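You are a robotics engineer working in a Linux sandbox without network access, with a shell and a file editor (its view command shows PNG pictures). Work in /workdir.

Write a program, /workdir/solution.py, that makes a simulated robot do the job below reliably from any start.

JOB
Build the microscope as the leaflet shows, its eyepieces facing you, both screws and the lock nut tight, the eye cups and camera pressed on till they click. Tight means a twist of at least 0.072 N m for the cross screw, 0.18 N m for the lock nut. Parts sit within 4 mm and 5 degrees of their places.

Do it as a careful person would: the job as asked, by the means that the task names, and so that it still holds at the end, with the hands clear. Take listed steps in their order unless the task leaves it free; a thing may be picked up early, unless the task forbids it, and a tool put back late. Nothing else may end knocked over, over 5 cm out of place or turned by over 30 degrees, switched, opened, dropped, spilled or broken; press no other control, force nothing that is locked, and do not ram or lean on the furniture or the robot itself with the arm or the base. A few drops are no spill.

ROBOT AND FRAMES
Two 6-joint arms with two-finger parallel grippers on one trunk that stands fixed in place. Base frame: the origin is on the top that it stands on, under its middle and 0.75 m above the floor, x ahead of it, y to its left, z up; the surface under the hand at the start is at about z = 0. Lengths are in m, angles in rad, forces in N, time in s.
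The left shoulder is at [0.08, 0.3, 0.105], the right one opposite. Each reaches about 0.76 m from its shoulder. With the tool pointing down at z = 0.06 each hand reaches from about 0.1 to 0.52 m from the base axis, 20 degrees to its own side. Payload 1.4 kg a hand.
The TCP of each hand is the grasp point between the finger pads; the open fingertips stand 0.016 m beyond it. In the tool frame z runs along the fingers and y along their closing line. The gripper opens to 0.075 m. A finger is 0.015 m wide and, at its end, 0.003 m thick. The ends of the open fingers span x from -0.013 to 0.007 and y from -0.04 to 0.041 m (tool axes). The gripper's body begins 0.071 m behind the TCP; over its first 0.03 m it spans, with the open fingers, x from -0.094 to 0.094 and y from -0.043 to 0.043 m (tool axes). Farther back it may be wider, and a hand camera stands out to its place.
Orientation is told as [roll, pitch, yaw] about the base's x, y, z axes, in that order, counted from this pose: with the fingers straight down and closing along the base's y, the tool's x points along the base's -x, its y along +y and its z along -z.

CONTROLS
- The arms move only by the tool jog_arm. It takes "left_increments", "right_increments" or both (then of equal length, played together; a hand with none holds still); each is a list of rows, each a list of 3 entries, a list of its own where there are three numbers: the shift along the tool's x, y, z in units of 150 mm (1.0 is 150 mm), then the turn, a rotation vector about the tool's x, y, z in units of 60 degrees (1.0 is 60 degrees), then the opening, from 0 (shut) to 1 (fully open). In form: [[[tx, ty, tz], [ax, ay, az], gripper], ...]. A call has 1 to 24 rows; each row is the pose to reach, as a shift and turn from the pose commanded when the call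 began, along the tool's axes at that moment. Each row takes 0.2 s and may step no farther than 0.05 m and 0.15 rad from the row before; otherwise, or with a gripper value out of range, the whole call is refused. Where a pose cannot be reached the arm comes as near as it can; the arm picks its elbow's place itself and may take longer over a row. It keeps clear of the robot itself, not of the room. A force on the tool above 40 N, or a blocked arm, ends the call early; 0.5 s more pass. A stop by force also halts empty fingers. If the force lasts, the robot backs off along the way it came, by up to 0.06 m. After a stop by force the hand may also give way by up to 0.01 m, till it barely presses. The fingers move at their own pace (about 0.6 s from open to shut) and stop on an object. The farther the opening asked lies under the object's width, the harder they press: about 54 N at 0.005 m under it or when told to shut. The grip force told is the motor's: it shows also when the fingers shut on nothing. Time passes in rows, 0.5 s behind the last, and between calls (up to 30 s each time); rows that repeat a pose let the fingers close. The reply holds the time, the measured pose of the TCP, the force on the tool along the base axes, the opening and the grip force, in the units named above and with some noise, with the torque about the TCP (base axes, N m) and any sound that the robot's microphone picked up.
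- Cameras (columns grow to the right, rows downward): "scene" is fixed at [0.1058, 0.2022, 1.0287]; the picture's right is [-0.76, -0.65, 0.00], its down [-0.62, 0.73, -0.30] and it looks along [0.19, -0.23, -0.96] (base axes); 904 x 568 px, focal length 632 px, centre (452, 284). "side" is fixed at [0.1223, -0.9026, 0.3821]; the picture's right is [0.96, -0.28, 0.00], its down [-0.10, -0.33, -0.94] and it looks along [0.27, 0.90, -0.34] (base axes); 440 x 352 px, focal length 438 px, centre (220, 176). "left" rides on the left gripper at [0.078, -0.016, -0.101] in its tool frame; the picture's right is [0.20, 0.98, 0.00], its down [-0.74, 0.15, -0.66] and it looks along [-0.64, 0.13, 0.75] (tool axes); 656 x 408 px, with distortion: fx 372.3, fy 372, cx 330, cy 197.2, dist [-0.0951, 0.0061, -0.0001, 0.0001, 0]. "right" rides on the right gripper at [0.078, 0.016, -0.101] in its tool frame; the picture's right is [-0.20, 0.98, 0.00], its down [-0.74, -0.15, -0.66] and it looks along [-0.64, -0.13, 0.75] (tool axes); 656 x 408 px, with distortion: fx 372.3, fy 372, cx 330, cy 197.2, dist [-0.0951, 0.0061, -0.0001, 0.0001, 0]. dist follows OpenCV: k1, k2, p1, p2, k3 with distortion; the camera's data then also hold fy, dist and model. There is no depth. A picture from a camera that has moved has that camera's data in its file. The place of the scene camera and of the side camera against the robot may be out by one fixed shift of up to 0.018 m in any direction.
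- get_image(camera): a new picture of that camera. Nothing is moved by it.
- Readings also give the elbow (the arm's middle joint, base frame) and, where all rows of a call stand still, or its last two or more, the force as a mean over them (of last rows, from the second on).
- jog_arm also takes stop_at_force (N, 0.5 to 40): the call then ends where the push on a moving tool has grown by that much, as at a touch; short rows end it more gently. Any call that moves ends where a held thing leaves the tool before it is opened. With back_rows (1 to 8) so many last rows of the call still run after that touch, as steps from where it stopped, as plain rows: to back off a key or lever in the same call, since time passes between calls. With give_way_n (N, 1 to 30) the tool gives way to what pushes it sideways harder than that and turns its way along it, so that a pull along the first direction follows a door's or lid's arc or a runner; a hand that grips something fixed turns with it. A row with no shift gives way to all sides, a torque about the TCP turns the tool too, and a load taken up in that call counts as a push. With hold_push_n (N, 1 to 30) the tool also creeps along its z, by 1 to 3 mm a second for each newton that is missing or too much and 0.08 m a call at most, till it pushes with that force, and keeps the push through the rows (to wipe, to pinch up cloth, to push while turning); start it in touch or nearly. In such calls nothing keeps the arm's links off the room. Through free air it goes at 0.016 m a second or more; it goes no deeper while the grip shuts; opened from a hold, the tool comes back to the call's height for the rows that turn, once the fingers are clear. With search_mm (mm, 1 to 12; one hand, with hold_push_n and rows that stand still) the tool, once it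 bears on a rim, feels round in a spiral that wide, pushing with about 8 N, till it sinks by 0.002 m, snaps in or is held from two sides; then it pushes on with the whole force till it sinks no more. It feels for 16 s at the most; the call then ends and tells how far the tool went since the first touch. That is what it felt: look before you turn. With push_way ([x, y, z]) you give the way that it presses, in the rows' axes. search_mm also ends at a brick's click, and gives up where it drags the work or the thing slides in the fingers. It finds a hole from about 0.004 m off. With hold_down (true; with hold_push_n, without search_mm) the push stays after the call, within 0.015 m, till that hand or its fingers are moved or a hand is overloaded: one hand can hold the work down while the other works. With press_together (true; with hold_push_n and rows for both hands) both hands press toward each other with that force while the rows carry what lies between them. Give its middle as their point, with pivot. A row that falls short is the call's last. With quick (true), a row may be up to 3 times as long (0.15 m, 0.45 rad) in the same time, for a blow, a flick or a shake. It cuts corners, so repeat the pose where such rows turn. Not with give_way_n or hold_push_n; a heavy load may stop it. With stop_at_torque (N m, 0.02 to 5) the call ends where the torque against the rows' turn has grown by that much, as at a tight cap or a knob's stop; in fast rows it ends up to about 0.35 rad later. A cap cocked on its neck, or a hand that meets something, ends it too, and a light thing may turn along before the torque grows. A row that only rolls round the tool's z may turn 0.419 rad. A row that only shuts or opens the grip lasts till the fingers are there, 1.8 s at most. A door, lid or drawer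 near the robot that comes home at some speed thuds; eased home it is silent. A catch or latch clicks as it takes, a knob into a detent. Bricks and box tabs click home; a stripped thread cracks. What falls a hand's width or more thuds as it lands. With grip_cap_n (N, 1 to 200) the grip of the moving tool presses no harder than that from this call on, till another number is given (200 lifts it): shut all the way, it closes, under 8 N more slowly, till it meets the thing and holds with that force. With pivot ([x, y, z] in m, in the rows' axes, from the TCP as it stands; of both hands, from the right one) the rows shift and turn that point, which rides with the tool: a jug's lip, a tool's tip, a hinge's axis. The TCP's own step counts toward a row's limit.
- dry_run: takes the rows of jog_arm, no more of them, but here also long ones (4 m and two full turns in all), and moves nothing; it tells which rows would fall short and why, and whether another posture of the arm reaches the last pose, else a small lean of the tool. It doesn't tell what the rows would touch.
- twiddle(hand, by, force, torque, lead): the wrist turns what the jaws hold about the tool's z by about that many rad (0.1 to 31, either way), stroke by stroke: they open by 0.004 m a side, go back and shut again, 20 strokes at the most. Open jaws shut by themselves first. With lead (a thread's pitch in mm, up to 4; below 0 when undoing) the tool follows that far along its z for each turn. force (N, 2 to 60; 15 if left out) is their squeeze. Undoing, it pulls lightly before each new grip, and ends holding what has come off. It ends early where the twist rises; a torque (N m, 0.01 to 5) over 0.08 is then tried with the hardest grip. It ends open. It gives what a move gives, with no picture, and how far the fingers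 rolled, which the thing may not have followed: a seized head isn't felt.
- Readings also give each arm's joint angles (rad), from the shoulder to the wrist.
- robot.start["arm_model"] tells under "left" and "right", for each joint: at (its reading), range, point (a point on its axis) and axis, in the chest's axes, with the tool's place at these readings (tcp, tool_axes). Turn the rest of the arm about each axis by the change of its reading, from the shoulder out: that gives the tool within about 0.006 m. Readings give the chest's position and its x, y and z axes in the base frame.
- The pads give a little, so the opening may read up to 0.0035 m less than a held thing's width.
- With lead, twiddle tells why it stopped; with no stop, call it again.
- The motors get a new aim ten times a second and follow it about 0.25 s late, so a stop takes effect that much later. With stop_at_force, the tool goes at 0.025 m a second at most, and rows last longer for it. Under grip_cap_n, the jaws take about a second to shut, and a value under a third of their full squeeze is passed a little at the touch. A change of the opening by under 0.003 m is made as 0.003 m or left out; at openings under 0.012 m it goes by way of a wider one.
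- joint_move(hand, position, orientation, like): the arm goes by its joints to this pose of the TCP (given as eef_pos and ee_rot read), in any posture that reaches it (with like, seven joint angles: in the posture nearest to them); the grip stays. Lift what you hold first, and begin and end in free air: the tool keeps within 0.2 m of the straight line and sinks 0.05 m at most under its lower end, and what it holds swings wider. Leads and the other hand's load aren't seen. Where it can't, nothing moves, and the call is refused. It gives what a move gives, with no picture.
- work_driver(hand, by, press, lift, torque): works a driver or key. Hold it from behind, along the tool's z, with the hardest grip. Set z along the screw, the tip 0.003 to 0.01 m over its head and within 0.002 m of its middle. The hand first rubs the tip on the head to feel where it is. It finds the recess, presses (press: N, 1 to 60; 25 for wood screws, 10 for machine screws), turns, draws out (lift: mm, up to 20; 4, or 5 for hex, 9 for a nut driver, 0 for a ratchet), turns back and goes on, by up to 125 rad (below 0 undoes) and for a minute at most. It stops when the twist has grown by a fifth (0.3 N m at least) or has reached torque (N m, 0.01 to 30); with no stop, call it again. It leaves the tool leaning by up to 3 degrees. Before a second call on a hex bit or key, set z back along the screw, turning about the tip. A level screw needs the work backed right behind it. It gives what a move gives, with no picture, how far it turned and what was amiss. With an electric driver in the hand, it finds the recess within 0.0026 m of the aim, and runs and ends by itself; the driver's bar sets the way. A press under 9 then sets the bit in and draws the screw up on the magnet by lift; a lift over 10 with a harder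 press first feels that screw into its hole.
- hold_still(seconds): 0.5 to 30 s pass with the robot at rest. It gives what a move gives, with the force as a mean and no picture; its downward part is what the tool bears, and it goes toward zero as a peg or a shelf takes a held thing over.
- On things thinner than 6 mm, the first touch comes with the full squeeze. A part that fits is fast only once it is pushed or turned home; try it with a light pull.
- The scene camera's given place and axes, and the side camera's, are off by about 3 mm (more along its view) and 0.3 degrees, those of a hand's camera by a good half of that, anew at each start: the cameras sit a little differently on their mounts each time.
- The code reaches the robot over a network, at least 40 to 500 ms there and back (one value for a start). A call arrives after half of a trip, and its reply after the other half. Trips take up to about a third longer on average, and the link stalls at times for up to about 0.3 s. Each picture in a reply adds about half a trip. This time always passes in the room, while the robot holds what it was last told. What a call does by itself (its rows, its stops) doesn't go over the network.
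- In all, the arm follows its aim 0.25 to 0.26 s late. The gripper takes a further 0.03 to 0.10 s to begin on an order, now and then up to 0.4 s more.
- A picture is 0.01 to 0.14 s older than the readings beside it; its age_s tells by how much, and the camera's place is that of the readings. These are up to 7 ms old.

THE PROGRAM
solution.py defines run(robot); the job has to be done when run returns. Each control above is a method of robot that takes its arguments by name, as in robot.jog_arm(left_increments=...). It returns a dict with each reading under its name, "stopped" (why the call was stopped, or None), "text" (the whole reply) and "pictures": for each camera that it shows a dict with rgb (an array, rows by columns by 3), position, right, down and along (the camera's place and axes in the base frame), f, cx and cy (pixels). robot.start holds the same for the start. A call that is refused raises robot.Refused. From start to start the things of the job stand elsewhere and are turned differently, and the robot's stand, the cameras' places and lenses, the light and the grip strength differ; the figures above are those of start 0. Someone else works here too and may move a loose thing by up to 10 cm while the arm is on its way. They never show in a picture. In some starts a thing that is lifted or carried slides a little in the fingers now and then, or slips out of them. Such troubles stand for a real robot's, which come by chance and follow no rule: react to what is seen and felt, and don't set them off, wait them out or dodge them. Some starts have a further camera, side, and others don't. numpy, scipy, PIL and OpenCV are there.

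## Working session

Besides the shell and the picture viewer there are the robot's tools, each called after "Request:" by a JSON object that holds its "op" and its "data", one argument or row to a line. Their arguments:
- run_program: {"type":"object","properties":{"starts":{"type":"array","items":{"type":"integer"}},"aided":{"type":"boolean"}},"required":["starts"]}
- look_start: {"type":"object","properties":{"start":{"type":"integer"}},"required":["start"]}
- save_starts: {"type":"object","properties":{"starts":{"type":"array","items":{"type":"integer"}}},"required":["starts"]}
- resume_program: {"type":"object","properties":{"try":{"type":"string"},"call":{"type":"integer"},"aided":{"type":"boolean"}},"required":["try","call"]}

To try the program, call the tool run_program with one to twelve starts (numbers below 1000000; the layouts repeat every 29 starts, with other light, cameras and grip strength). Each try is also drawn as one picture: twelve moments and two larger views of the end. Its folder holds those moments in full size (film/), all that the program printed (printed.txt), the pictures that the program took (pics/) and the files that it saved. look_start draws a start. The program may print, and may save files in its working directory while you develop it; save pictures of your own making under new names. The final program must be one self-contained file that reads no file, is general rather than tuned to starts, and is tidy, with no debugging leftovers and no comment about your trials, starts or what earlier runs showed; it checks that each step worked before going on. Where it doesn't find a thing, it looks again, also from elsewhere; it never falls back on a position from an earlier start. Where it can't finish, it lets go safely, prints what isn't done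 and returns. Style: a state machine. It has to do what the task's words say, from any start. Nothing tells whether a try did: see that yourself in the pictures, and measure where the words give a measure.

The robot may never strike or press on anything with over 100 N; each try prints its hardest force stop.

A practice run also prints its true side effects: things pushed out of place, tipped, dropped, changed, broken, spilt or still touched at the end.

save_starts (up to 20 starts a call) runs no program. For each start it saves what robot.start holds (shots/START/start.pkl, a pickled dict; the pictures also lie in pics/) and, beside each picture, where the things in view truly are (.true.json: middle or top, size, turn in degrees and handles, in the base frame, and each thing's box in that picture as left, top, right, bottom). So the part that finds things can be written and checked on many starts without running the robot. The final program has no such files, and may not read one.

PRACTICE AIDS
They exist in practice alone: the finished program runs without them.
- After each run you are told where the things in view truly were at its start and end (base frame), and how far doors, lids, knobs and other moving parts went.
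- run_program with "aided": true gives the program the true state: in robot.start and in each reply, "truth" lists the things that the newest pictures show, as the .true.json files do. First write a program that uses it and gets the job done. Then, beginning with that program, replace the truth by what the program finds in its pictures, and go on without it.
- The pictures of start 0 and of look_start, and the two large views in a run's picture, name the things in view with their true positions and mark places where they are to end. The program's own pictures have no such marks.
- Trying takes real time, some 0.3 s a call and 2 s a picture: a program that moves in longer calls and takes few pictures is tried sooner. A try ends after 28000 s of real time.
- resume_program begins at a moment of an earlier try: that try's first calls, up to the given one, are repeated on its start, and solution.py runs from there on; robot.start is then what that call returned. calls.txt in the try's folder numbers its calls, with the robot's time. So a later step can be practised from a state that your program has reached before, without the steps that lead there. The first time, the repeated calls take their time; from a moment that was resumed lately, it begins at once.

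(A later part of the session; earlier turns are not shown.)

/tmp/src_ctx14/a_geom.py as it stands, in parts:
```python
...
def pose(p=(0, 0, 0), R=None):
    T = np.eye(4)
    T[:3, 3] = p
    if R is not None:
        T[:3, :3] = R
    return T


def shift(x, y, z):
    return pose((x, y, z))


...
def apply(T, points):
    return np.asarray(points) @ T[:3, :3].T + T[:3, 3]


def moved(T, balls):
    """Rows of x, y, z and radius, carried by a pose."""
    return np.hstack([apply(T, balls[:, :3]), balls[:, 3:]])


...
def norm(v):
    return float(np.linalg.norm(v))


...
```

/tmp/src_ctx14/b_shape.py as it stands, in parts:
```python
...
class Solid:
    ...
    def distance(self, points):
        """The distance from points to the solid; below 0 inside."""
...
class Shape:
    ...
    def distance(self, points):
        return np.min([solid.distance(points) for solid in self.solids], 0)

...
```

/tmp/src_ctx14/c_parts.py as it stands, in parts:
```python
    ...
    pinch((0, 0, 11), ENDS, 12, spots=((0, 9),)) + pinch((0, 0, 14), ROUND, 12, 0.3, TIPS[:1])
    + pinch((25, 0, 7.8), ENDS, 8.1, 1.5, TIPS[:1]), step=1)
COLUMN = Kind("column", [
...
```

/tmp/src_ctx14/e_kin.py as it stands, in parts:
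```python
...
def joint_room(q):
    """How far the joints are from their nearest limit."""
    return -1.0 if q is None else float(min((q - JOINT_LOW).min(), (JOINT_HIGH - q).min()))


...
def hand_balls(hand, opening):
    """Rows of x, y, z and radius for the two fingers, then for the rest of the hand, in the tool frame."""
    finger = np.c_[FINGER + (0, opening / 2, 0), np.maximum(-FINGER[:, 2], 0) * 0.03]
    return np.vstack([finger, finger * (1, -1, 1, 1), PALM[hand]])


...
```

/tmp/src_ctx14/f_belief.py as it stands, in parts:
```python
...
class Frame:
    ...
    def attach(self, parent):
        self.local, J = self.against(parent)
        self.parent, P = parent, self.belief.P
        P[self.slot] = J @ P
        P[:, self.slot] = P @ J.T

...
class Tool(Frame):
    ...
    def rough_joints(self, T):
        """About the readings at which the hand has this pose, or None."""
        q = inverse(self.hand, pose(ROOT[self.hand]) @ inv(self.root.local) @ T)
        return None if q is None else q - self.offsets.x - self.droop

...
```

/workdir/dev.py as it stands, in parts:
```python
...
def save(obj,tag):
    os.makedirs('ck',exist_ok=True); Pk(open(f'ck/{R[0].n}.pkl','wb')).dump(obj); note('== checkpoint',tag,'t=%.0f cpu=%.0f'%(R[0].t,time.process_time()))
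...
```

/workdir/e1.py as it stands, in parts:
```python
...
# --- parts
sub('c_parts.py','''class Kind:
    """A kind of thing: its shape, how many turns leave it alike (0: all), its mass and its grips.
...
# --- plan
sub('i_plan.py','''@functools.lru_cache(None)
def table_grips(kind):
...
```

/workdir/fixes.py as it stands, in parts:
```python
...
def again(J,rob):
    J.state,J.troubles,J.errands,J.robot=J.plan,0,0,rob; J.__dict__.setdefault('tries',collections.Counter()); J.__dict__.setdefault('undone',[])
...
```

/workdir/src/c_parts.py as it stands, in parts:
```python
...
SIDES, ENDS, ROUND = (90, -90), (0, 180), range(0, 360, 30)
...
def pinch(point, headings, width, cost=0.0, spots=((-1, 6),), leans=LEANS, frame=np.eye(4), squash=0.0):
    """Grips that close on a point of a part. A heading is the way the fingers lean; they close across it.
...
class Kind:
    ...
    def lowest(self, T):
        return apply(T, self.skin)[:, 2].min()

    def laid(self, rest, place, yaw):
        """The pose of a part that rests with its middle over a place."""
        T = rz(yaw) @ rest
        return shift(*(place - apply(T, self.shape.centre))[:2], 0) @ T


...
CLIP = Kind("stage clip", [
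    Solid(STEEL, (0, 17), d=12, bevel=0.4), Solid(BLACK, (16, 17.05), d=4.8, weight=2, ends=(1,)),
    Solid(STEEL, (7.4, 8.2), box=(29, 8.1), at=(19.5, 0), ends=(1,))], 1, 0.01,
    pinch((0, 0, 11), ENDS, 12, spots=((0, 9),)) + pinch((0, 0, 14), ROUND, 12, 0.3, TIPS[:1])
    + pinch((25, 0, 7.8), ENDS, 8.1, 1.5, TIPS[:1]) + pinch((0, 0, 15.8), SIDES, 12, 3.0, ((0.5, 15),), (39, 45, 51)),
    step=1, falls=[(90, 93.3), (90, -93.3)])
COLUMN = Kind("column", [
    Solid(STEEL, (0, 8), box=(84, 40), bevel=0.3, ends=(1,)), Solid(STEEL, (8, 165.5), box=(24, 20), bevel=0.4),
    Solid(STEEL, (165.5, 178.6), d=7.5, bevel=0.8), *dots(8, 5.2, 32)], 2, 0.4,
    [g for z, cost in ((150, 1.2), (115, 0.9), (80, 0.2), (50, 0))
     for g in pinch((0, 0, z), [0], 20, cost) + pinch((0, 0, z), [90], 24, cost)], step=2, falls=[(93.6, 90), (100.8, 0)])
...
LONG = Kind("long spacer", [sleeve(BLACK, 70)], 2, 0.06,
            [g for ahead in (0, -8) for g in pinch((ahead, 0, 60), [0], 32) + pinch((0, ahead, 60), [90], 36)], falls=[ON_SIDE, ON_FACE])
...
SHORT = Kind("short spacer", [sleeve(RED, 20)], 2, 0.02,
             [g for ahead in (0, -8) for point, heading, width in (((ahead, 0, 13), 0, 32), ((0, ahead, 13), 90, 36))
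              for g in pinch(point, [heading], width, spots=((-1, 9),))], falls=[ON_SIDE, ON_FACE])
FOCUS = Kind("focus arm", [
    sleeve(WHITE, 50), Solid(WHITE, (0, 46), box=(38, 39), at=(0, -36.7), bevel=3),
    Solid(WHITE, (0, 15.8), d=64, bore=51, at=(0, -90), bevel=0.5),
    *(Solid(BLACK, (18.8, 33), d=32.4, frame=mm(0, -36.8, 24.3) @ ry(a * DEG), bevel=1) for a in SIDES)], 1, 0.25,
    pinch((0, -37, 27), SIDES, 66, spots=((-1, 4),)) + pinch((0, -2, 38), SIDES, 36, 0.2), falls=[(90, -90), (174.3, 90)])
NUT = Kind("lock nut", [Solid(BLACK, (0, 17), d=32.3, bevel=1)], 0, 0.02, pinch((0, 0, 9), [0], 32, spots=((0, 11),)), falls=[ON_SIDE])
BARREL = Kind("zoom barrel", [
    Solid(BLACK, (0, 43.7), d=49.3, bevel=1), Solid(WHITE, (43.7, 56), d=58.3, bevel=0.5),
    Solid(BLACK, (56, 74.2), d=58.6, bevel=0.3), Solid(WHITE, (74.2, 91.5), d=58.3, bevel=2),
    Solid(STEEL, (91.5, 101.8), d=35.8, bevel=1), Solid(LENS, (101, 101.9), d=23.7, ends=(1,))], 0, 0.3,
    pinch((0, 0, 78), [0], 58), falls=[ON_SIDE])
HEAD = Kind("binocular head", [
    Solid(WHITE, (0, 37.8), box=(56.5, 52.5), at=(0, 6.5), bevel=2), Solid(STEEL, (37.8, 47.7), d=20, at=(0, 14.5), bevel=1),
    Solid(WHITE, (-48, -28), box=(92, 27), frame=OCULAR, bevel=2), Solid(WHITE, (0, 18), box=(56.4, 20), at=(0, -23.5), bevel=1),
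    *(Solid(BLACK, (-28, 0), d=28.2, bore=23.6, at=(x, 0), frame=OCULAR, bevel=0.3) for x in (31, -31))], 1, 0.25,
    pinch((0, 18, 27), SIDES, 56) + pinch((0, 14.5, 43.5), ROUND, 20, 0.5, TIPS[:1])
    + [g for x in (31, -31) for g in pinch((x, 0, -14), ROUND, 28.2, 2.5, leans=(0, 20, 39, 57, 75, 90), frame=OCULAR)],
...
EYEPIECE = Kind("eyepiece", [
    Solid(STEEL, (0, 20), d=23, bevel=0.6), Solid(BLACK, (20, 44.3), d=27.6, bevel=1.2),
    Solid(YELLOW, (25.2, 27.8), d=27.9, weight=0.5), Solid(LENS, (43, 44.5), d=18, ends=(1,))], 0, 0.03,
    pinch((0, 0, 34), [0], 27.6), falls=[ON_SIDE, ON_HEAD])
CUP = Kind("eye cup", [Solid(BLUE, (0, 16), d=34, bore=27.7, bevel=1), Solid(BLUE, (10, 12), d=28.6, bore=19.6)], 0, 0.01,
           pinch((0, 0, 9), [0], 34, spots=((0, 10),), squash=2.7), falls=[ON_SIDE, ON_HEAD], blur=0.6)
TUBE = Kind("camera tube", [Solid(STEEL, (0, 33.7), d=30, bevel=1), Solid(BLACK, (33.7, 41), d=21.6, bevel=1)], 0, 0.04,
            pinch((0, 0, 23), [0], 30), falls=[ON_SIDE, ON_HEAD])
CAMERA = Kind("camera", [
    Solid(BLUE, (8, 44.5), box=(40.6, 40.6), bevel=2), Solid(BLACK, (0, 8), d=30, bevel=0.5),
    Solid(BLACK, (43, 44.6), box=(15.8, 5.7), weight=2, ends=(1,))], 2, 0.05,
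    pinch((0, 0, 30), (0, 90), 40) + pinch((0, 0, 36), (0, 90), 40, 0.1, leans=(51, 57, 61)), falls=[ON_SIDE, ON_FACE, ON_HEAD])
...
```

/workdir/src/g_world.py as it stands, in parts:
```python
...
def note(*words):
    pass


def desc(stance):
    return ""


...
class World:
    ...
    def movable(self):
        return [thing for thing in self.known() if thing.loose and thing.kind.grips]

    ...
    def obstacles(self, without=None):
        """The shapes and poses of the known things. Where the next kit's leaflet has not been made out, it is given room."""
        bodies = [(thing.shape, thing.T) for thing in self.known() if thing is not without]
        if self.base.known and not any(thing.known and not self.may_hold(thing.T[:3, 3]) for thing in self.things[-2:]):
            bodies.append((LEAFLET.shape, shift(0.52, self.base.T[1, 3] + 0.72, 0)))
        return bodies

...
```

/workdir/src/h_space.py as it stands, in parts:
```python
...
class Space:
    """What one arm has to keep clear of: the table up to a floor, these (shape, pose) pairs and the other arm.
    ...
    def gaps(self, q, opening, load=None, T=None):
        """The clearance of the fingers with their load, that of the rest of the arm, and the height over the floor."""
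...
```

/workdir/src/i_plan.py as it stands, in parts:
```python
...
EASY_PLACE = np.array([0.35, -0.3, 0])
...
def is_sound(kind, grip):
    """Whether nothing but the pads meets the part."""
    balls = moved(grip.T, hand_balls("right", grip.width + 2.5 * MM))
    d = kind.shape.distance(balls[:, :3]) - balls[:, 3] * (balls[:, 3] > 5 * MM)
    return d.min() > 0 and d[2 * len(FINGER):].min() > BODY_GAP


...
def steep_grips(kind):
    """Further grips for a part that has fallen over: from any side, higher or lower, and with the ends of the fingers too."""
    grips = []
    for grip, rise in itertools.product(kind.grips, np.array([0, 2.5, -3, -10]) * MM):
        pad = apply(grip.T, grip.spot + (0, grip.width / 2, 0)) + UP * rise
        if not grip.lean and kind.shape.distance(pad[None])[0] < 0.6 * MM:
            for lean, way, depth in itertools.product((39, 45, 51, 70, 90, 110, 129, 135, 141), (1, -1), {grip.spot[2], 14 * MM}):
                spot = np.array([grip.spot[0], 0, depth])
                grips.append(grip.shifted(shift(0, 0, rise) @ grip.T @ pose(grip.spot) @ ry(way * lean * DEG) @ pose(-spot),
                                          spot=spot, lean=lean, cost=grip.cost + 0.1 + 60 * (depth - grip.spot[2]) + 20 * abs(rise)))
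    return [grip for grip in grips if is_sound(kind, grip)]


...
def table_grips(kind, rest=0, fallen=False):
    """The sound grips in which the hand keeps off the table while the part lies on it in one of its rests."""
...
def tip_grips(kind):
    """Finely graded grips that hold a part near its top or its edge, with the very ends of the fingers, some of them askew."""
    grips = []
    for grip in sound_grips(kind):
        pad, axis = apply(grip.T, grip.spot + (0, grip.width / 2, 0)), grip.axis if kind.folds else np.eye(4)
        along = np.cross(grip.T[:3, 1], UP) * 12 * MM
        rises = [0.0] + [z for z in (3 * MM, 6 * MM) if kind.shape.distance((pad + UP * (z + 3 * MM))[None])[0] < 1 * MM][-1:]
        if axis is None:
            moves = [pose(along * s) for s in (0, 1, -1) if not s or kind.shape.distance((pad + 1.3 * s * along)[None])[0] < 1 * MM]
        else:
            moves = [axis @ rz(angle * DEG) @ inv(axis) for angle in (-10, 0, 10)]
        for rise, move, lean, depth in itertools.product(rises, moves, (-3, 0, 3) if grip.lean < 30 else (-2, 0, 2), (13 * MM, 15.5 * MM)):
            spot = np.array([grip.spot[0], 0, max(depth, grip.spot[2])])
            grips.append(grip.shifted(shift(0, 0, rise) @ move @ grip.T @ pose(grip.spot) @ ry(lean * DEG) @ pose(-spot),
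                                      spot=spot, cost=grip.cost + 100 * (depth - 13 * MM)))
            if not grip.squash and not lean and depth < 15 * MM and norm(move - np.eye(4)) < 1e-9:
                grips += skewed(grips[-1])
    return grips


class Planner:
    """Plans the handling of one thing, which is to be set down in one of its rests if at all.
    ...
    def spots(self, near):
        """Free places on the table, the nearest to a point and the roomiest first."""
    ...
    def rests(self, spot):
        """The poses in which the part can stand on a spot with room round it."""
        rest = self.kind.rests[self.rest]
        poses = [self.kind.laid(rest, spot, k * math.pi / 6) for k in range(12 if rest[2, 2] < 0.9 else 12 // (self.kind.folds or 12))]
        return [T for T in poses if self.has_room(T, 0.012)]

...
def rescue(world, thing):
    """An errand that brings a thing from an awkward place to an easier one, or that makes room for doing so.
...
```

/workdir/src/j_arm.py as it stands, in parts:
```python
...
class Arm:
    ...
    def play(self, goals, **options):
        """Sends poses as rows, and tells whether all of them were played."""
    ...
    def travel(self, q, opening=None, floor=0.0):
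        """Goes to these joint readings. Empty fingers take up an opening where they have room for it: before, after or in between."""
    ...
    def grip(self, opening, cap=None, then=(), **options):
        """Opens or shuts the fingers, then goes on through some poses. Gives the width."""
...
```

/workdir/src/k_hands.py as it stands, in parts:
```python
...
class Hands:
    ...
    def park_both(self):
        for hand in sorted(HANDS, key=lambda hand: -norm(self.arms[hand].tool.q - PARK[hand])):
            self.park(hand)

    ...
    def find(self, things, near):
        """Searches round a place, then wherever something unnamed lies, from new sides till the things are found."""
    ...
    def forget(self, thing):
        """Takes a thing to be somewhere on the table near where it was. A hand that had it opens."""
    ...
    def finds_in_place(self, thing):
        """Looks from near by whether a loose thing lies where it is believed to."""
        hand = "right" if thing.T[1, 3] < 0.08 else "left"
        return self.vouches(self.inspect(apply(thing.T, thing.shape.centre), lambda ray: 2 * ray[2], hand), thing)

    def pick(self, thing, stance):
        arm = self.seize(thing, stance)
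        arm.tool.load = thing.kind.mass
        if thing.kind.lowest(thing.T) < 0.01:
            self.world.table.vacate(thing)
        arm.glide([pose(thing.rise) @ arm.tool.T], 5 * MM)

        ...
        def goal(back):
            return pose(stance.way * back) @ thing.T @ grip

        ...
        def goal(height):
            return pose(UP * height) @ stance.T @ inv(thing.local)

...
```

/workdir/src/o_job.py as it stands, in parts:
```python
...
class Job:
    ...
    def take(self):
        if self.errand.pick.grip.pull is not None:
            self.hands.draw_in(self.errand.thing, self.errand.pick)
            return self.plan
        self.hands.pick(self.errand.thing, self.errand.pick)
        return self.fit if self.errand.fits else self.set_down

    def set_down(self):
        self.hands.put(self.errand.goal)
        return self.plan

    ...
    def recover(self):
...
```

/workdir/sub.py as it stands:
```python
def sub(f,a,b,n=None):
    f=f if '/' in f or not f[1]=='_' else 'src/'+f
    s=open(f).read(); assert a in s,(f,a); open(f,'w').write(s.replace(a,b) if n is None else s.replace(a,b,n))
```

```bash
cd /workdir && kill -- -$(cat /tmp/bash_jobs.1000/46be072252ba/pid); cat /tmp/b.txt | cut -c1-200; python3 - <<'E'
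from sub import sub
sub('i_plan.py','''        if not grip.lean and kind.shape.distance(pad[None])[0] < 0.6 * MM:
            for lean, way, depth in itertools.product((39, 45, 51, 70, 90, 110, 129, 135, 141), (1, -1), {grip.spot[2], 14 * MM}):''',
'''        if not grip.lean and np.abs(grip.T[:2, 1]).max() > 0.99 and kind.shape.distance(pad[None])[0] < 0.6 * MM:
            for lean, depth in itertools.product((39, 45, 51, 70, 90, 110, 129, 135, 141), {grip.spot[2], 14 * MM}):''')
sub('i_plan.py','ry(way * lean * DEG)','ry(lean * DEG)')
E
python3 -c "
from dev import *
for z in (15,15.5,16,16.5):
 for sp in ((0.5,15),(-1,15),(2,15),(.5,15.5)):
  o=[]
  for g in pinch((0, 0, z), [90], 12, 3.0, (sp,), (39, 45, 51,60)):
    b=moved(CLIP.rests[1]@g.T,hand_balls('right',.019)); b2=moved(CLIP.rests[2]@g.T,hand_balls('right',.019)); h=max((b[:,2]-b[:,3]).min(),(b2[:,2]-b2[:,3]).min())
    c=moved(g.T,hand_balls('right',.019)); d=(CLIP.shape.distance(c[:,:3])-c[:,3]).min()
    o.append('%d%s %.1f %.1f'%(g.lean,'+-'[not is_sound(CLIP,g)],h*1e3,d*1e3))
  print(z,sp,o)
"
```

```text
eyepiece 1 ['u', 'cu', 'u', 'u', 'u'] 6s
eyepiece 2 ['su', 'su', 'su', 'su', 'su'] 30s
eye cup 1 ['su', 'su', 'su', 'su', 'su'] 9s
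eye cup 2 ['su', 'su', 'csu', 'su', 'su'] 22s
camera tube 1 ['u', 'su', 'su', 'cu', 'su'] 7s
camera tube 2 ['su', 'su', 'su', 'su', 'su'] 24s
camera 1 ['u', 'su', 'su', 'u', 'X(0.05,0.10)'] 18s
camera 2 ['u', 'su', 'su', 'su', 'su'] 7s
camera 3 ['su', 'su', 'su', 'su', 'su'] 34s
15 (0.5, 15) ['39+ -24.5 2.0', '39+ -0.4 2.0', '45+ -12.2 1.5', '45+ -0.0 1.5', '51+ -0.4 1.1', '51+ 0.4 1.1', '60+ 1.2 0.7', '60+ 1.2 0.7']
15 (-1, 15) ['39+ -23.4 1.8', '39+ -1.6 2.9', '45+ -11.1 1.0', '45+ -1.1 2.6', '51+ 0.5 0.2', '51+ -0.5 2.3', '60- 1.9 -0.2', '60+ 0.4 2.0']
15 (2, 15) ['39+ -25.7 2.9', '39+ 0.8 1.8', '45+ -13.2 2.6', '45+ 1.0 1.0', '51+ -1.4 2.3', '51+ 1.3 0.2', '60+ 0.4 2.0', '60- 1.9 -0.2']
15 (0.5, 15.5) ['39+ -24.2 2.4', '39+ -0.1 2.4', '45+ -11.8 1.9', '45+ 0.3 1.9', '51+ -0.0 1.4', '51+ 0.8 1.4', '60+ 1.6 0.9', '60+ 1.6 0.9']
15.5 (0.5, 15) ['39+ -24.5 2.5', '39+ -0.4 2.5', '45+ -12.2 2.0', '45+ -0.0 2.0', '51+ -0.4 1.6', '51+ 0.4 1.6', '60+ 1.2 1.2', '60+ 1.2 1.2']
15.5 (-1, 15) ['39+ -23.4 2.1', '39+ -1.6 3.4', '45+ -11.1 1.3', '45+ -1.1 3.1', '51+ 0.5 0.5', '51+ -0.5 2.8', '60- 1.9 -0.1', '60+ 0.4 2.5']
15.5 (2, 15) ['39+ -25.7 3.4', '39+ 0.8 2.1', '45+ -13.2 3.1', '45+ 1.0 1.3', '51+ -1.4 2.8', '51+ 1.3 0.5', '60+ 0.4 2.5', '60- 1.9 -0.1']
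15.5 (0.5, 15.5) ['39+ -24.2 2.9', '39+ -0.1 2.9', '45+ -11.8 2.4', '45+ 0.3 2.4', '51+ -0.0 1.9', '51+ 0.8 1.9', '60+ 1.6 1.4', '60+ 1.6 1.4']
16 (0.5, 15) ['39+ -24.5 3.0', '39+ -0.4 3.0', '45+ -12.2 2.5', '45+ -0.0 2.5', '51+ -0.4 2.1', '51+ 0.4 2.1', '60+ 1.2 1.7', '60+ 1.2 1.7']
16 (-1, 15) ['39+ -23.4 2.5', '39+ -1.6 3.7', '45+ -11.1 1.7', '45+ -1.1 3.6', '51+ 0.5 1.0', '51+ -0.5 3.3', '60+ 1.9 0.4', '60+ 0.4 3.0']
16 (2, 15) ['39+ -25.7 3.7', '39+ 0.8 2.5', '45+ -13.2 3.6', '45+ 1.0 1.7', '51+ -1.4 3.3', '51+ 1.3 1.0', '60+ 0.4 3.0', '60+ 1.9 0.4']
16 (0.5, 15.5) ['39+ -24.2 3.4', '39+ -0.1 3.4', '45+ -11.8 2.9', '45+ 0.3 2.9', '51+ -0.0 2.4', '51+ 0.8 2.4', '60+ 1.6 1.9', '60+ 1.6 1.9']
16.5 (0.5, 15) ['39+ -24.5 3.5', '39+ -0.4 3.5', '45+ -12.2 3.0', '45+ -0.0 3.0', '51+ -0.4 2.6', '51+ 0.4 2.6', '60+ 1.2 2.2', '60+ 1.2 2.2']
16.5 (-1, 15) ['39+ -23.4 2.9', '39+ -1.6 3.7', '45+ -11.1 2.1', '45+ -1.1 3.7', '51+ 0.5 1.5', '51+ -0.5 3.7', '60+ 1.9 0.9', '60+ 0.4 3.5']
16.5 (2, 15) ['39+ -25.7 3.7', '39+ 0.8 2.9', '45+ -13.2 3.7', '45+ 1.0 2.1', '51+ -1.4 3.7', '51+ 1.3 1.5', '60+ 0.4 3.5', '60+ 1.9 0.9']
16.5 (0.5, 15.5) ['39+ -24.2 3.5', '39+ -0.1 3.5', '45+ -11.8 3.4', '45+ 0.3 3.4', '51+ -0.0 2.9', '51+ 0.8 2.9', '60+ 1.6 2.4', '60+ 1.6 2.4']
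```

```bash
cd /workdir && python3 - <<'E'
from sub import sub
sub('c_parts.py','pinch((0, 0, 15.8), SIDES, 12, 3.0, ((0.5, 15),), (39, 45, 51))','pinch((0, 0, 16), SIDES, 12, 3.0, ((2, 15.3),), (45, 51, 57))')
E
python3 -c "
from dev import *
import time
for k in (CLIP,CUP):
    t=time.time(); print(k.name,len(steep_grips(k)),[len(table_grips(k,i,True)) for i in range(len(k.rests))],[[len(set(table_grips(k,i,True))&set(table_grips(k,j,True))) for i in range(len(k.rests))] for j in (0,1)],'%.1fs'%(time.time()-t))
"
(timeout 500 python3 t88.py 1 5 clip  > /tmp/a.txt 2>&1 &  timeout 500 python3 t88.py 2 4 eyepiece cup spacer nut > /tmp/b.txt 2>&1; wait); cat /tmp/a.txt /tmp/b.txt | cut -c1-220
```

```text
stage clip 864 [265, 29, 29] [[265, 0, 0], [0, 29, 0]] 0.3s
eye cup 108 [13, 94, 10] [[13, 6, 0], [6, 94, 0]] 0.2s
stage clip 1 ['ccX(0.23,-0.40)', 'ccX(0.36,-0.33)', 'cX(0.15,-0.46)', 'X(0.31,0.07)', 'X(0.10,-0.56)'] 355s
long spacer 1 ['X(0.35,-0.37)', 'su', 'u', 'u'] 6s
long spacer 2 ['u', 'u', 'u', 'u'] 4s
short spacer 1 ['ccu', 'su', 'su', 'u'] 10s
short spacer 2 ['u', 'u', 'u', 'cu'] 5s
lock nut 1 ['su', 'u', 'u', 'u'] 4s
eyepiece 1 ['u', 'u', 'su', 'u'] 4s
eyepiece 2 ['su', 'su', 'csu', 'su'] 20s
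eye cup 1 ['u', 'u', 'su', 'su'] 6s
eye cup 2 ['su', 'su', 'su', 'csu'] 17s
```

```bash
cd /workdir && python3 - <<'E'
from sub import sub
sub('c_parts.py',''' + pinch((0, 0, 16), SIDES, 12, 3.0, ((2, 15.3),), (45, 51, 57)),
    step=1, falls=[(90, 93.3), (90, -93.3)])''',''', step=1)''')
sub('i_plan.py','''        if not grip.lean and np.abs(grip.T[:2, 1]).max() > 0.99 and kind.shape.distance(pad[None])[0] < 0.6 * MM:
            for lean, depth in itertools.product((39, 45, 51, 70, 90, 110, 129, 135, 141), {grip.spot[2], 14 * MM}):''',
'''        if not grip.lean and np.abs(grip.T[:2, 1]).max() > 0.99 and kind.shape.distance(pad[None])[0] < 0.6 * MM:
            for lean, way, depth in itertools.product((39, 45, 51, 70, 90, 110, 129, 135, 141), (1, -1), {grip.spot[2], 14 * MM}):''')
sub('i_plan.py','ry(lean * DEG) @ pose(-spot),\n                                          spot=spot, lean=lean','ry(way * lean * DEG) @ pose(-spot),\n                                          spot=spot, lean=lean')
E
cat >> fixes.py <<'E'
def dropper(kinds):
  def fix(J,rob):
    again(J,rob); H,w=J.hands,J.world; rng=np.random.default_rng(int(os.getcwd().split('start')[-1]))
    def tru(k): return [(t['centre'],t['yaw'],t.get('tilt')) for t in rob.truth or [] if KN.get(t['name']) is k]
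    def st():
        for k,lean in kinds:
          try:
            t=min((t for t in w.movable() if t.kind is k),key=lambda t:norm(t.T[:3,3]-EASY_PLACE)); P=Planner(w,t)
            picks=[s for s in P.all_picks]; sp=P.spots((t.T[:3,3]+EASY_PLACE)/2)
            if not picks: note('DROP nopick',k.name); continue
            s=picks[0]; H.pick(t,s); arm=H.arms[s.hand]; space=Space(w,s.hand,w.obstacles(t))
            for i in range(3000):
                T=k.laid(ry(lean*DEG*rng.uniform(.8,1.1))@rz(rng.uniform(0,6.3)),sp[rng.integers(min(len(sp),5))],rng.uniform(0,6.3)); T=shift(0,0,rng.uniform(.03,.07)-k.lowest(T))@T
                q=arm.tool.rough_joints(T@inv(t.local))
                if joint_room(q)>.1 and min(space.gaps(q,FULL,apply(t.local,k.skin)))>.012: break
            else: note('DROP noq',k.name); H.put(s); continue
            arm.travel(q); note('DROP',k.name,t.T[:3,3],t.T[2,:3]); t.attach(None); arm.tool.load=0.; arm.grip(FULL); arm.play([arm.aim]*4)
            H.forget(t); H.find([t],t.T[:2,3]); note('FOUND',k.name,t.known,apply(t.T,k.shape.centre),t.T[2,:3],t.worth,tru(k))
            for i in range(6):
              try:
                if not t.known: break
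                if i and t.T[2,2]>.99 and H.finds_in_place(t) and t.T[2,2]>.99: note('UPRIGHT',k.name,apply(t.T,k.shape.centre),tru(k)); break
                if not i: H.finds_in_place(t); note('CHECKED',k.name,t.known,t.T[2,:3],tru(k))
                if t.T[2,2]>.99: continue
                J.errand=e=rescue(w,t)
                if not e: note('NOWAY'); break
                note('errand',e.thing.kind.name,desc(e.pick),desc(e.goal),e.goal.T[2,:3])
                J.take()==J.set_down and J.set_down()
              except Trouble as x:
                note('TROUBLE',x); J.trouble=x; J.recover()
          except Trouble as x: note('TROUBLE2',x); J.trouble=x; J.recover()
          save(J,'drop')
        H.park_both()
    J.state=st
  return fix
dropA=dropper([(CUP,90),(EYEPIECE,80),(NUT,100),(TUBE,80),(CAMERA,90),(SHORT,90),(CUP,120)])
dropB=dropper([(LONG,70),(BARREL,70),(COLUMN,50),(HEAD,70),(FOCUS,60),(EYEPIECE,120),(NUT,120)])
E
printf "import sys; sys.path.insert(0,'/workdir')\nfrom fixes import *\ndef run(robot):\n    n=int(os.getcwd().split('start')[-1])\n    def fix(J,rob):\n        J.survey(); (dropA if n%%3 else dropB)(J,rob)\n    go(robot,None,99,fix)\n" > solution.py; cat solution.py
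```

```text
import sys; sys.path.insert(0,'/workdir')
from fixes import *
def run(robot):
    n=int(os.getcwd().split('start')[-1])
    def fix(J,rob):
        J.survey(); (dropA if n%3 else dropB)(J,rob)
    go(robot,None,99,fix)
```

Request:
{"op": "run_program", "data": {
  "starts": [1,4,6,9,11,28],
  "aided": true
}}

```text
start 1: the program ran to its end; ended at 711 s after 288 calls; force stops 0; side effects: mi cup0 on the floor; picture: runs/070_start1/film.png
truly, at the start (base frame, m): microscope base middle [0.361, -0.376, 0.015], turned -92.0 degrees; stage disc middle [0.166, -0.244, 0.004], turned 85.0 degrees; stage clip middle [0.087, -0.442, 0.009], turned -126.0 degrees; stage clip middle [0.15, -0.45, 0.009], turned 165.0 degrees; upright column middle [0.607, -0.025, 0.089], turned -122.0 degrees; long spacer middle [0.137, -0.125, 0.035], turned 121.0 degrees; ring lamp middle [0.422, -0.201, 0.01], turned 177.0 degrees; short spacer middle [0.478, -0.041, 0.01], turned 79.0 degrees; focus arm middle [0.253, -0.194, 0.025], turned -179.0 degrees; zoom barrel middle [0.471, -0.511, 0.051], turned 90.0 degrees; binocular head middle [0.546, -0.698, 0.031], turned 175.0 degrees; eyepiece middle [0.214, -0.631, 0.022], turned -93.0 degrees; eyepiece middle [0.41, -0.546, 0.022], turned -99.0 degrees; camera tube middle [0.3, -0.55, 0.021], turned 162.0 degrees; cross screw middle [0.517, -0.628, 0.004], turned 10.0 degrees; cross screw middle [0.31, -0.627, 0.004], turned 24.0 degrees
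truly, at the end (base frame, m): microscope base middle [0.361, -0.376, 0.015], turned -92.0 degrees; stage disc middle [0.166, -0.244, 0.004], turned 85.0 degrees; stage clip middle [0.087, -0.442, 0.009], turned -126.0 degrees; stage clip middle [0.15, -0.45, 0.009], turned 165.0 degrees; upright column middle [0.607, -0.025, 0.089], turned -122.0 degrees; long spacer middle [0.137, -0.125, 0.035], turned 121.0 degrees; ring lamp middle [0.422, -0.201, 0.01], turned 177.0 degrees; short spacer middle [0.478, -0.041, 0.01], turned 79.0 degrees; focus arm middle [0.253, -0.194, 0.025], turned -179.0 degrees; zoom barrel middle [0.471, -0.511, 0.051], turned 90.0 degrees; binocular head middle [0.546, -0.698, 0.031], turned 175.0 degrees; eyepiece middle [0.214, -0.631, 0.022], turned -93.0 degrees; eyepiece middle [0.41, -0.546, 0.022], turned -99.0 degrees; camera tube middle [0.3, -0.55, 0.021], turned 162.0 degrees; cross screw middle [0.517, -0.628, 0.004], turned 10.0 degrees; cross screw middle [0.31, -0.627, 0.004], turned 24.0 degrees

start 4: the program ran to its end; ended at 197 s after 89 calls; force stops 0; side effects: none; picture: runs/070_start4/film.png
truly, at the start (base frame, m): microscope base middle [0.365, -0.095, 0.015], turned -91.0 degrees; stage disc middle [0.155, 0.11, 0.004], turned 94.0 degrees; stage clip middle [0.193, 0.0, 0.009], turned -21.0 degrees; stage clip middle [0.145, -0.111, 0.009], turned 16.0 degrees; upright column middle [0.489, 0.126, 0.089], turned 88.0 degrees; long spacer middle [0.64, 0.157, 0.035], turned 70.0 degrees; ring lamp middle [0.372, 0.089, 0.01], turned 176.0 degrees; short spacer middle [0.36, 0.221, 0.01], turned 125.0 degrees; focus arm middle [0.264, 0.225, 0.025], turned 178.0 degrees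; zoom barrel middle [0.422, -0.247, 0.051], turned -51.0 degrees; binocular head middle [0.517, -0.391, 0.031], turned -51.0 degrees; eyepiece middle [0.218, -0.065, 0.022], turned 22.0 degrees; eyepiece middle [0.153, -0.228, 0.022], turned 8.0 degrees; camera tube middle [0.362, -0.33, 0.021], turned 101.0 degrees; cross screw middle [0.242, 0.019, 0.004], turned 48.0 degrees; cross screw middle [0.311, -0.277, 0.004], turned 161.0 degrees
truly, at the end (base frame, m): microscope base middle [0.365, -0.095, 0.015], turned -91.0 degrees; stage disc middle [0.155, 0.11, 0.004], turned 94.0 degrees; stage clip middle [0.193, 0.0, 0.009], turned -21.0 degrees; stage clip middle [0.145, -0.111, 0.009], turned 16.0 degrees; upright column middle [0.489, 0.126, 0.089], turned 88.0 degrees; long spacer middle [0.64, 0.157, 0.035], turned 70.0 degrees; ring lamp middle [0.372, 0.089, 0.01], turned 176.0 degrees; short spacer middle [0.36, 0.221, 0.01], turned 125.0 degrees; focus arm middle [0.264, 0.225, 0.025], turned 178.0 degrees; zoom barrel middle [0.063, -0.12, 0.051], turned 24.0 degrees; binocular head middle [0.517, -0.391, 0.031], turned -51.0 degrees; eyepiece middle [0.218, -0.065, 0.022], turned 22.0 degrees; eyepiece middle [0.153, -0.228, 0.022], turned 8.0 degrees; camera tube middle [0.362, -0.33, 0.021], turned 101.0 degrees; cross screw middle [0.242, 0.019, 0.004], turned 48.0 degrees; cross screw middle [0.311, -0.277, 0.004], turned 161.0 degrees

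start 6: the program ran to its end; ended at 381 s after 143 calls; force stops 0; side effects: none; picture: runs/070_start6/film.png
truly, at the start (base frame, m): microscope base middle [0.379, -0.07, 0.015], turned -86.0 degrees; stage disc middle [0.221, 0.035, 0.004], turned -7.0 degrees; stage clip middle [0.19, -0.134, 0.009], turned 15.0 degrees; stage clip middle [0.275, -0.287, 0.009], turned -27.0 degrees; upright column middle [0.476, 0.104, 0.089], turned -91.0 degrees; long spacer middle [0.605, 0.171, 0.035], turned 175.0 degrees; ring lamp middle [0.392, 0.11, 0.01], turned 180.0 degrees; short spacer middle [0.464, 0.326, 0.01], turned 93.0 degrees; focus arm middle [0.286, 0.23, 0.025], turned -170.0 degrees; zoom barrel middle [0.48, -0.221, 0.051], turned -94.0 degrees; binocular head middle [0.466, -0.345, 0.031], turned -90.0 degrees; eyepiece middle [0.353, -0.348, 0.022], turned -5.0 degrees; eyepiece middle [0.218, -0.079, 0.022], turned 99.0 degrees; camera tube middle [0.57, -0.381, 0.021], turned 155.0 degrees; cross screw middle [0.357, -0.203, 0.004], turned 30.0 degrees; cross screw middle [0.362, -0.255, 0.004], turned -76.0 degrees
truly, at the end (base frame, m): microscope base middle [0.379, -0.07, 0.015], turned -86.0 degrees; stage disc middle [0.221, 0.035, 0.004], turned -7.0 degrees; stage clip middle [0.19, -0.134, 0.009], turned 15.0 degrees; stage clip middle [0.275, -0.287, 0.009], turned -27.0 degrees; upright column middle [0.476, 0.104, 0.089], turned -91.0 degrees; long spacer middle [0.571, 0.158, 0.016], turned -178.0 degrees; ring lamp middle [0.392, 0.11, 0.01], turned 180.0 degrees; short spacer middle [0.464, 0.326, 0.01], turned 93.0 degrees; focus arm middle [0.286, 0.23, 0.025], turned -170.0 degrees;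 zoom barrel middle [0.48, -0.221, 0.051], turned -94.0 degrees; binocular head middle [0.466, -0.345, 0.031], turned -90.0 degrees; eyepiece middle [0.353, -0.348, 0.022], turned -5.0 degrees; eyepiece middle [0.218, -0.079, 0.022], turned 99.0 degrees; camera tube middle [0.57, -0.381, 0.021], turned 155.0 degrees; cross screw middle [0.357, -0.203, 0.004], turned 30.0 degrees; cross screw middle [0.362, -0.255, 0.004], turned -76.0 degrees

start 9: the program ran to its end; ended at 218 s after 84 calls; force stops 0; side effects: none; picture: runs/070_start9/film.png
truly, at the start (base frame, m): microscope base middle [0.314, -0.09, 0.015], turned -92.0 degrees; stage disc middle [0.121, -0.059, 0.004], turned 124.0 degrees; stage clip middle [0.011, -0.2, 0.009], turned -94.0 degrees; stage clip middle [0.354, -0.218, 0.009], turned 117.0 degrees; upright column middle [0.544, 0.269, 0.089], turned 177.0 degrees; long spacer middle [0.475, 0.174, 0.035], turned 71.0 degrees; ring lamp middle [0.349, 0.152, 0.01], turned -166.0 degrees; short spacer middle [0.359, 0.277, 0.01], turned 104.0 degrees; focus arm middle [0.209, 0.214, 0.025], turned -163.0 degrees; zoom barrel middle [0.418, -0.255, 0.051], turned -95.0 degrees; binocular head middle [0.545, -0.384, 0.031], turned 171.0 degrees; eyepiece middle [0.157, -0.368, 0.022], turned 18.0 degrees; eyepiece middle [0.384, -0.322, 0.022], turned -122.0 degrees; camera tube middle [0.154, -0.155, 0.021], turned -28.0 degrees; cross screw middle [0.209, -0.349, 0.004], turned -177.0 degrees; cross screw middle [0.042, -0.104, 0.004], turned -72.0 degrees
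truly, at the end (base frame, m):

start 11: the program ran to its end; ended at 394 s after 196 calls; force stops 0; side effects: none; picture: runs/070_start11/film.png
truly, at the start (base frame, m): microscope base middle [0.366, -0.37, 0.015], turned -91.0 degrees; stage disc middle [0.192, -0.194, 0.004], turned 3.0 degrees; stage clip middle [0.415, -0.616, 0.009], turned -93.0 degrees; stage clip middle [0.274, -0.487, 0.009], turned -107.0 degrees; upright column middle [0.588, -0.064, 0.089], turned 53.0 degrees; long spacer middle [0.391, -0.068, 0.035], turned 8.0 degrees; ring lamp middle [0.438, -0.186, 0.01], turned -173.0 degrees; short spacer middle [0.493, -0.031, 0.01], turned -118.0 degrees; focus arm middle [0.29, -0.101, 0.025], turned -175.0 degrees; zoom barrel middle [0.392, -0.536, 0.051], turned 16.0 degrees; binocular head middle [0.55, -0.69, 0.031], turned -36.0 degrees; eyepiece middle [0.156, -0.639, 0.022], turned 72.0 degrees; eyepiece middle [0.372, -0.611, 0.022], turned -16.0 degrees; camera tube middle [0.298, -0.672, 0.021], turned 78.0 degrees; cross screw middle [0.295, -0.566, 0.004], turned 152.0 degrees; cross screw middle [0.496, -0.541, 0.004], turned -27.0 degrees
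truly, at the end (base frame, m): microscope base middle [0.366, -0.37, 0.015], turned -91.0 degrees; stage disc middle [0.192, -0.194, 0.004], turned 3.0 degrees; stage clip middle [0.415, -0.616, 0.009], turned -93.0 degrees; stage clip middle [0.274, -0.487, 0.009], turned -107.0 degrees; upright column middle [0.588, -0.064, 0.089], turned 53.0 degrees; long spacer middle [0.391, -0.068, 0.035], turned 8.0 degrees; ring lamp middle [0.438, -0.186, 0.01], turned -173.0 degrees; short spacer middle [0.493, -0.031, 0.01], turned -118.0 degrees; focus arm middle [0.29, -0.101, 0.025], turned -175.0 degrees; zoom barrel middle [0.392, -0.536, 0.051], turned 16.0 degrees; binocular head middle [0.55, -0.69, 0.031], turned -36.0 degrees; eyepiece middle [0.156, -0.639, 0.022], turned 72.0 degrees; eyepiece middle [0.372, -0.611, 0.022], turned -16.0 degrees; camera tube middle [0.298, -0.672, 0.021], turned 78.0 degrees; cross screw middle [0.295, -0.566, 0.004], turned 152.0 degrees; cross screw middle [0.496, -0.541, 0.004], turned -27.0 degrees

start 28: the program ran to its end; ended at 227 s after 99 calls; force stops 0; side effects: none; picture: runs/070_start28/film.png
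truly, at the start (base frame, m): microscope base middle [0.389, -0.368, 0.015], turned -91.0 degrees; stage disc middle [0.224, -0.288, 0.004], turned -8.0 degrees; stage clip middle [0.137, -0.103, 0.009], turned 29.0 degrees; stage clip middle [0.142, -0.407, 0.009], turned 154.0 degrees; upright column middle [0.481, -0.186, 0.089], turned -83.0 degrees; long spacer middle [0.561, -0.128, 0.035], turned -164.0 degrees; ring lamp middle [0.392, -0.19, 0.01], turned 180.0 degrees; short spacer middle [0.397, -0.041, 0.01], turned 176.0 degrees; focus arm middle [0.307, -0.112, 0.025], turned 180.0 degrees; zoom barrel middle [0.466, -0.515, 0.051], turned -104.0 degrees; binocular head middle [0.613, -0.696, 0.031], turned 79.0 degrees; eyepiece middle [0.428, -0.645, 0.022], turned 177.0 degrees; eyepiece middle [0.08, -0.523, 0.022], turned -90.0 degrees; camera tube middle [0.393, -0.529, 0.021], turned -151.0 degrees; cross screw middle [0.11, -0.569, 0.004], turned 55.0 degrees; lock nut middle [0.139, -0.24, 0.009], turned 79.0 degrees
truly, at the end (base frame, m): microscope base middle [0.389, -0.368, 0.015], turned -91.0 degrees; stage disc middle [0.224, -0.288, 0.004], turned -8.0 degrees; stage clip middle [0.137, -0.103, 0.009], turned 29.0 degrees; stage clip middle [0.142, -0.407, 0.009], turned 154.0 degrees; upright column middle [0.481, -0.186, 0.089], turned -83.0 degrees; long spacer middle [0.561, -0.128, 0.035], turned -164.0 degrees; ring lamp middle [0.392, -0.19, 0.01], turned 180.0 degrees; short spacer middle [0.397, -0.041, 0.01], turned 176.0 degrees; focus arm middle [0.307, -0.112, 0.025], turned 180.0 degrees; zoom barrel middle [0.466, -0.515, 0.051], turned -104.0 degrees; binocular head middle [0.613, -0.696, 0.031], turned 79.0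 degrees; eyepiece middle [0.428, -0.645, 0.022], turned 177.0 degrees; eyepiece middle [0.08, -0.523, 0.022], turned -90.0 degrees; camera tube middle [0.393, -0.529, 0.021], turned -151.0 degrees; cross screw middle [0.11, -0.569, 0.004], turned 55.0 degrees; cross screw middle [0.309, -0.236, 0.004], turned 90.0 degrees
```

```bash
cd /workdir && for s in 1 4 6 9 11 28; do echo "== $s"; grep -h "DROP\|FOUND\|CHECKED\|UPRIGHT\|NOWAY\|TROUBLE\|Error\|    rest\|errand\|File" runs/070_start$s/log.txt | cut -c1-170 | tail -14; done
```

```text
== 1
39 DROP eye cup [0.133 -0.598 0.0724] [-0.0757 -0.987 0.142]
288 FOUND eye cup False [0.128 -0.598 0.0743] [-0.0714 -0.988 0.139] 1.747 []
  File "/workdir/dev.py", line 90, in go
  File "/workdir/src/o_job.py", line 59, in run
  File "/workdir/fixes.py", line 81, in st
  File "/workdir/dev.py", line 44, in save
AttributeError: Can't get local object 'dropper.<locals>.fix.<locals>.st'
== 4
48 errand zoom barrel r c0.3 l27 w58 h0 z83 r c0.9 l27 w58 h75 z83 [0 0 1]
66 errand eye cup r c1.6 l51 w34 h119^ z20 r c1.4 l51 w34 h75 z20 [0 0 1]
70     rest [0 0 1] 0
70     rest [1 -2.99e-05 -1.53e-05] 1.489
70     rest [1.22e-16 0 -1] 0
89     rest [8.55e-05 -0.000208 1] 1.392
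89     rest [1 0 6.12e-17] 0
89     rest [-9.2e-05 -0.000181 -1] 1.211
89 UPRIGHT eye cup [0.336 -0.246 0.00801] []
  File "/workdir/dev.py", line 90, in go
  File "/workdir/src/o_job.py", line 59, in run
  File "/workdir/fixes.py", line 81, in st
  File "/workdir/dev.py", line 44, in save
AttributeError: Can't get local object 'dropper.<locals>.fix.<locals>.st'
== 6
127     rest [0 0 1] 0
127     rest [1 2.35e-05 -1.63e-05] 0.3073
127     rest [2.94e-05 1 -9.32e-06] 0.4727
127 TROUBLE the long spacer is not in its place
133 errand long spacer l c0.8 l57 w32 h-87^ z62 l c0.6 l57 w32 h-30 z62 [0 0 1]
137     rest [0 0 1] 0
137     rest [1 -4.43e-05 0.000122] 0.4046
137     rest [-0.000422 1 -3.16e-05] 0.4682
137 TROUBLE the long spacer is not in its place
  File "/workdir/dev.py", line 90, in go
  File "/workdir/src/o_job.py", line 59, in run
  File "/workdir/fixes.py", line 81, in st
  File "/workdir/dev.py", line 44, in save
AttributeError: Can't get local object 'dropper.<locals>.fix.<locals>.st'
== 9
56     rest [-4.04e-05 1 -2.57e-05] 0.9847
56 CHECKED long spacer True [1 -2.32e-05 -3.29e-05] [([0.453, 0.057, 0.018], -165.0, 90)]
56 errand long spacer r c0.4 l51 w32 h66 z65 r c0.7 l51 w32 h-60^ z65 [0 0 1]
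61     rest [0 0 1] 0
61     rest [1 -0.000319 0.000261] 1.215
61     rest [0.000538 1 -1.58e-05] 1.037
84     rest [0 0 1] 0
84     rest [1 -6.81e-05 2.97e-05] 0.3057
84     rest [-0.000102 1 5.02e-06] 0.3591
  File "/workdir/dev.py", line 90, in go
  File "/workdir/src/o_job.py", line 59, in run
  File "/workdir/fixes.py", line 81, in st
  File "/workdir/dev.py", line 44, in save
AttributeError: Can't get local object 'dropper.<locals>.fix.<locals>.st'
== 11
155     rest [-6.63e-05 0.000204 -1] 1.602
155 errand eye cup r c1.7 l129 w34 h-45 z-3 r c1.1 l129 w34 h-60^ z-3 [1 0 6.12e-17]
157     rest [4.01e-05 0.000107 1] 1.342
157     rest [1 1.42e-05 -1.22e-05] 0.6103
157     rest [-2.32e-05 0.000109 -1] 1.611
175 errand eye cup r c1.0 l39 w34 h120 z19 r c1.0 l39 w34 h-45^ z19 [0 0 1]
178     rest [0 0 1] 0
178     rest [1 1.23e-05 -7e-05] 1.831
178     rest [1.22e-16 0 -1] 0
  File "/workdir/dev.py", line 90, in go
  File "/workdir/src/o_job.py", line 59, in run
  File "/workdir/fixes.py", line 81, in st
  File "/workdir/dev.py", line 44, in save
AttributeError: Can't get local object 'dropper.<locals>.fix.<locals>.st'
== 28
53     rest [1.22e-16 0 -1] 0
74 errand eye cup r c1.1 l39 w34 h11 z22 r c1.5 l39 w34 h15^ z22 [0 0 1]
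78     rest [0 0 1] 0
78     rest [1 -3.82e-05 2.68e-05] 1.845
78     rest [1.22e-16 0 -1] 0
99     rest [5.65e-05 -8.7e-05 1] 1.486
99     rest [1 0 6.12e-17] 0
99     rest [-7.68e-05 -9.12e-05 -1] 1.254
99 UPRIGHT eye cup [0.236 -0.439 0.00801] []
  File "/workdir/dev.py", line 90, in go
  File "/workdir/src/o_job.py", line 59, in run
  File "/workdir/fixes.py", line 81, in st
  File "/workdir/dev.py", line 44, in save
AttributeError: Can't get local object 'dropper.<locals>.fix.<locals>.st'
```

```bash
cd /workdir && for s in 6 9 11; do echo "== $s"; grep -h "DROP\|FOUND\|CHECKED\|UPRIGHT\|NOWAY\|TROUBLE\|review\|errand\|grip\| put\| load" runs/070_start$s/log.txt | awk '$1>30' | cut -c1-170 | head -24; done
```

```text
== 6
32    review wooden block 1.431 1.481
32    review camera tube 1.683 1.733
32    review screw -0.5578 0
32    review screw -0.6568 0
37    review wooden block 1.378 1.428
39    review screw 1.393 1.673
39    review eyepiece 0.5419 0.5919
44    review focus arm 0.4762 0.5262
46    review ring lamp 0.9788 1.029
48    review wooden block 1.182 1.232
48    review camera 1.63 1.68
48    review binocular head 0.382 0.432
50    review wooden block 1.136 1.186
56    review column 1.47 1.52
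59    review wooden block 1.46 1.51
72 grip long spacer 0.0312 [-0.9 -0.4 0.2|0.0 -0.2 0.0]
74 DROP long spacer [0.57 0.191 0.0704] [0.402 -0.836 0.373]
81 FOUND long spacer True [0.573 0.162 0.018] [1 -2.11e-05 2.87e-06] 1.68 [([0.571, 0.158, 0.016], -178.0, 90)]
84    review long spacer 1.195 1.245
84 CHECKED long spacer True [1 -3.85e-05 -1.92e-05] [([0.571, 0.158, 0.016], -178.0, 90)]
84 errand long spacer l c0.8 l57 w32 h-88^ z62 l c0.6 l57 w32 h-30 z62 [0 0 1]
87    review long spacer 0.2923 0.4436
87 TROUBLE the long spacer is not in its place
93 errand long spacer l c0.8 l57 w32 h-88^ z62 l c0.6 l57 w32 h-30 z62 [0 0 1]
== 9
42 grip long spacer 0.031 [-0.9 -0.1 0.5|-0.0 -0.3 -0.1]
45 DROP long spacer [0.435 0.00828 0.0705] [-0.232 -0.942 0.243]
53 FOUND long spacer True [0.457 0.0583 0.018] [1 -8.94e-06 9.28e-07] 1.718 [([0.453, 0.057, 0.018], -165.0, 90)]
56    review long spacer 1.18 1.23
56 CHECKED long spacer True [1 -2.32e-05 -3.29e-05] [([0.453, 0.057, 0.018], -165.0, 90)]
56 errand long spacer r c0.4 l51 w32 h66 z65 r c0.7 l51 w32 h-60^ z65 [0 0 1]
61    review long spacer 1.201 1.251
71 grip long spacer 0.031 [0.4 0.0 0.4|-0.2 0.2 0.0]
75 load long spacer [-1.0 0.0 -1.1|0.1 -0.3 -0.0]
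77 put long spacer [0.5 -0.6 -0.5|0.0 0.4 0.1]
84    review long spacer 0.8166 0.8666
== 11
33    review camera tube 0.8782 0.9282
35    review eyepiece 1.621 1.671
40    review wooden block 1.336 1.386
47    review wooden block 0.956 1.033
49    review camera tube 1.621 1.671
55    review stage disc 1.794 1.844
77 grip eye cup 0.0312 [-0.1 -0.8 0.1|-0.0 -0.1 0.1]
80 DROP eye cup [0.365 -0.227 0.0574] [-0.672 0.68 0.292]
87 FOUND eye cup True [0.311 -0.263 0.008] [-3.2e-07 -1.08e-06 -1] 1.596 []
90    review eye cup 1.55 1.6
90 CHECKED eye cup True [-4.67e-06 -1.92e-05 -1] []
90 errand eye cup r c1.9 l129 w34 h-45 z-3 r c1.1 l129 w34 h-60^ z-3 [1 0 6.12e-17]
92    review eye cup 1.556 1.606
100 grip eye cup 0.0324 [0.2 0.4 0.3|-0.4 -0.1 -0.3]
101 TROUBLE the eye cup is not in its place
108    review eye cup 1.279 1.543
108 errand eye cup r c1.9 l129 w34 h-45 z-3 r c1.2 l129 w34 h-60^ z-3 [1 0 6.12e-17]
110    review eye cup 1.542 1.592
120 grip eye cup 0.0314 [0.1 -0.1 0.3|-0.1 0.0 -0.1]
124 load eye cup [0.0 -0.0 -0.3|0.0 -0.1 -0.0]
125 put eye cup [0.3 -0.3 -0.6|0.3 0.1 0.1]
129 errand eye cup r c1.3 l39 w34 h132 z20 r c1.5 l39 w34 h-30^ z20 [0 0 1]
132    review eye cup 1.763 1.818
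132 TROUBLE the eye cup has moved
```

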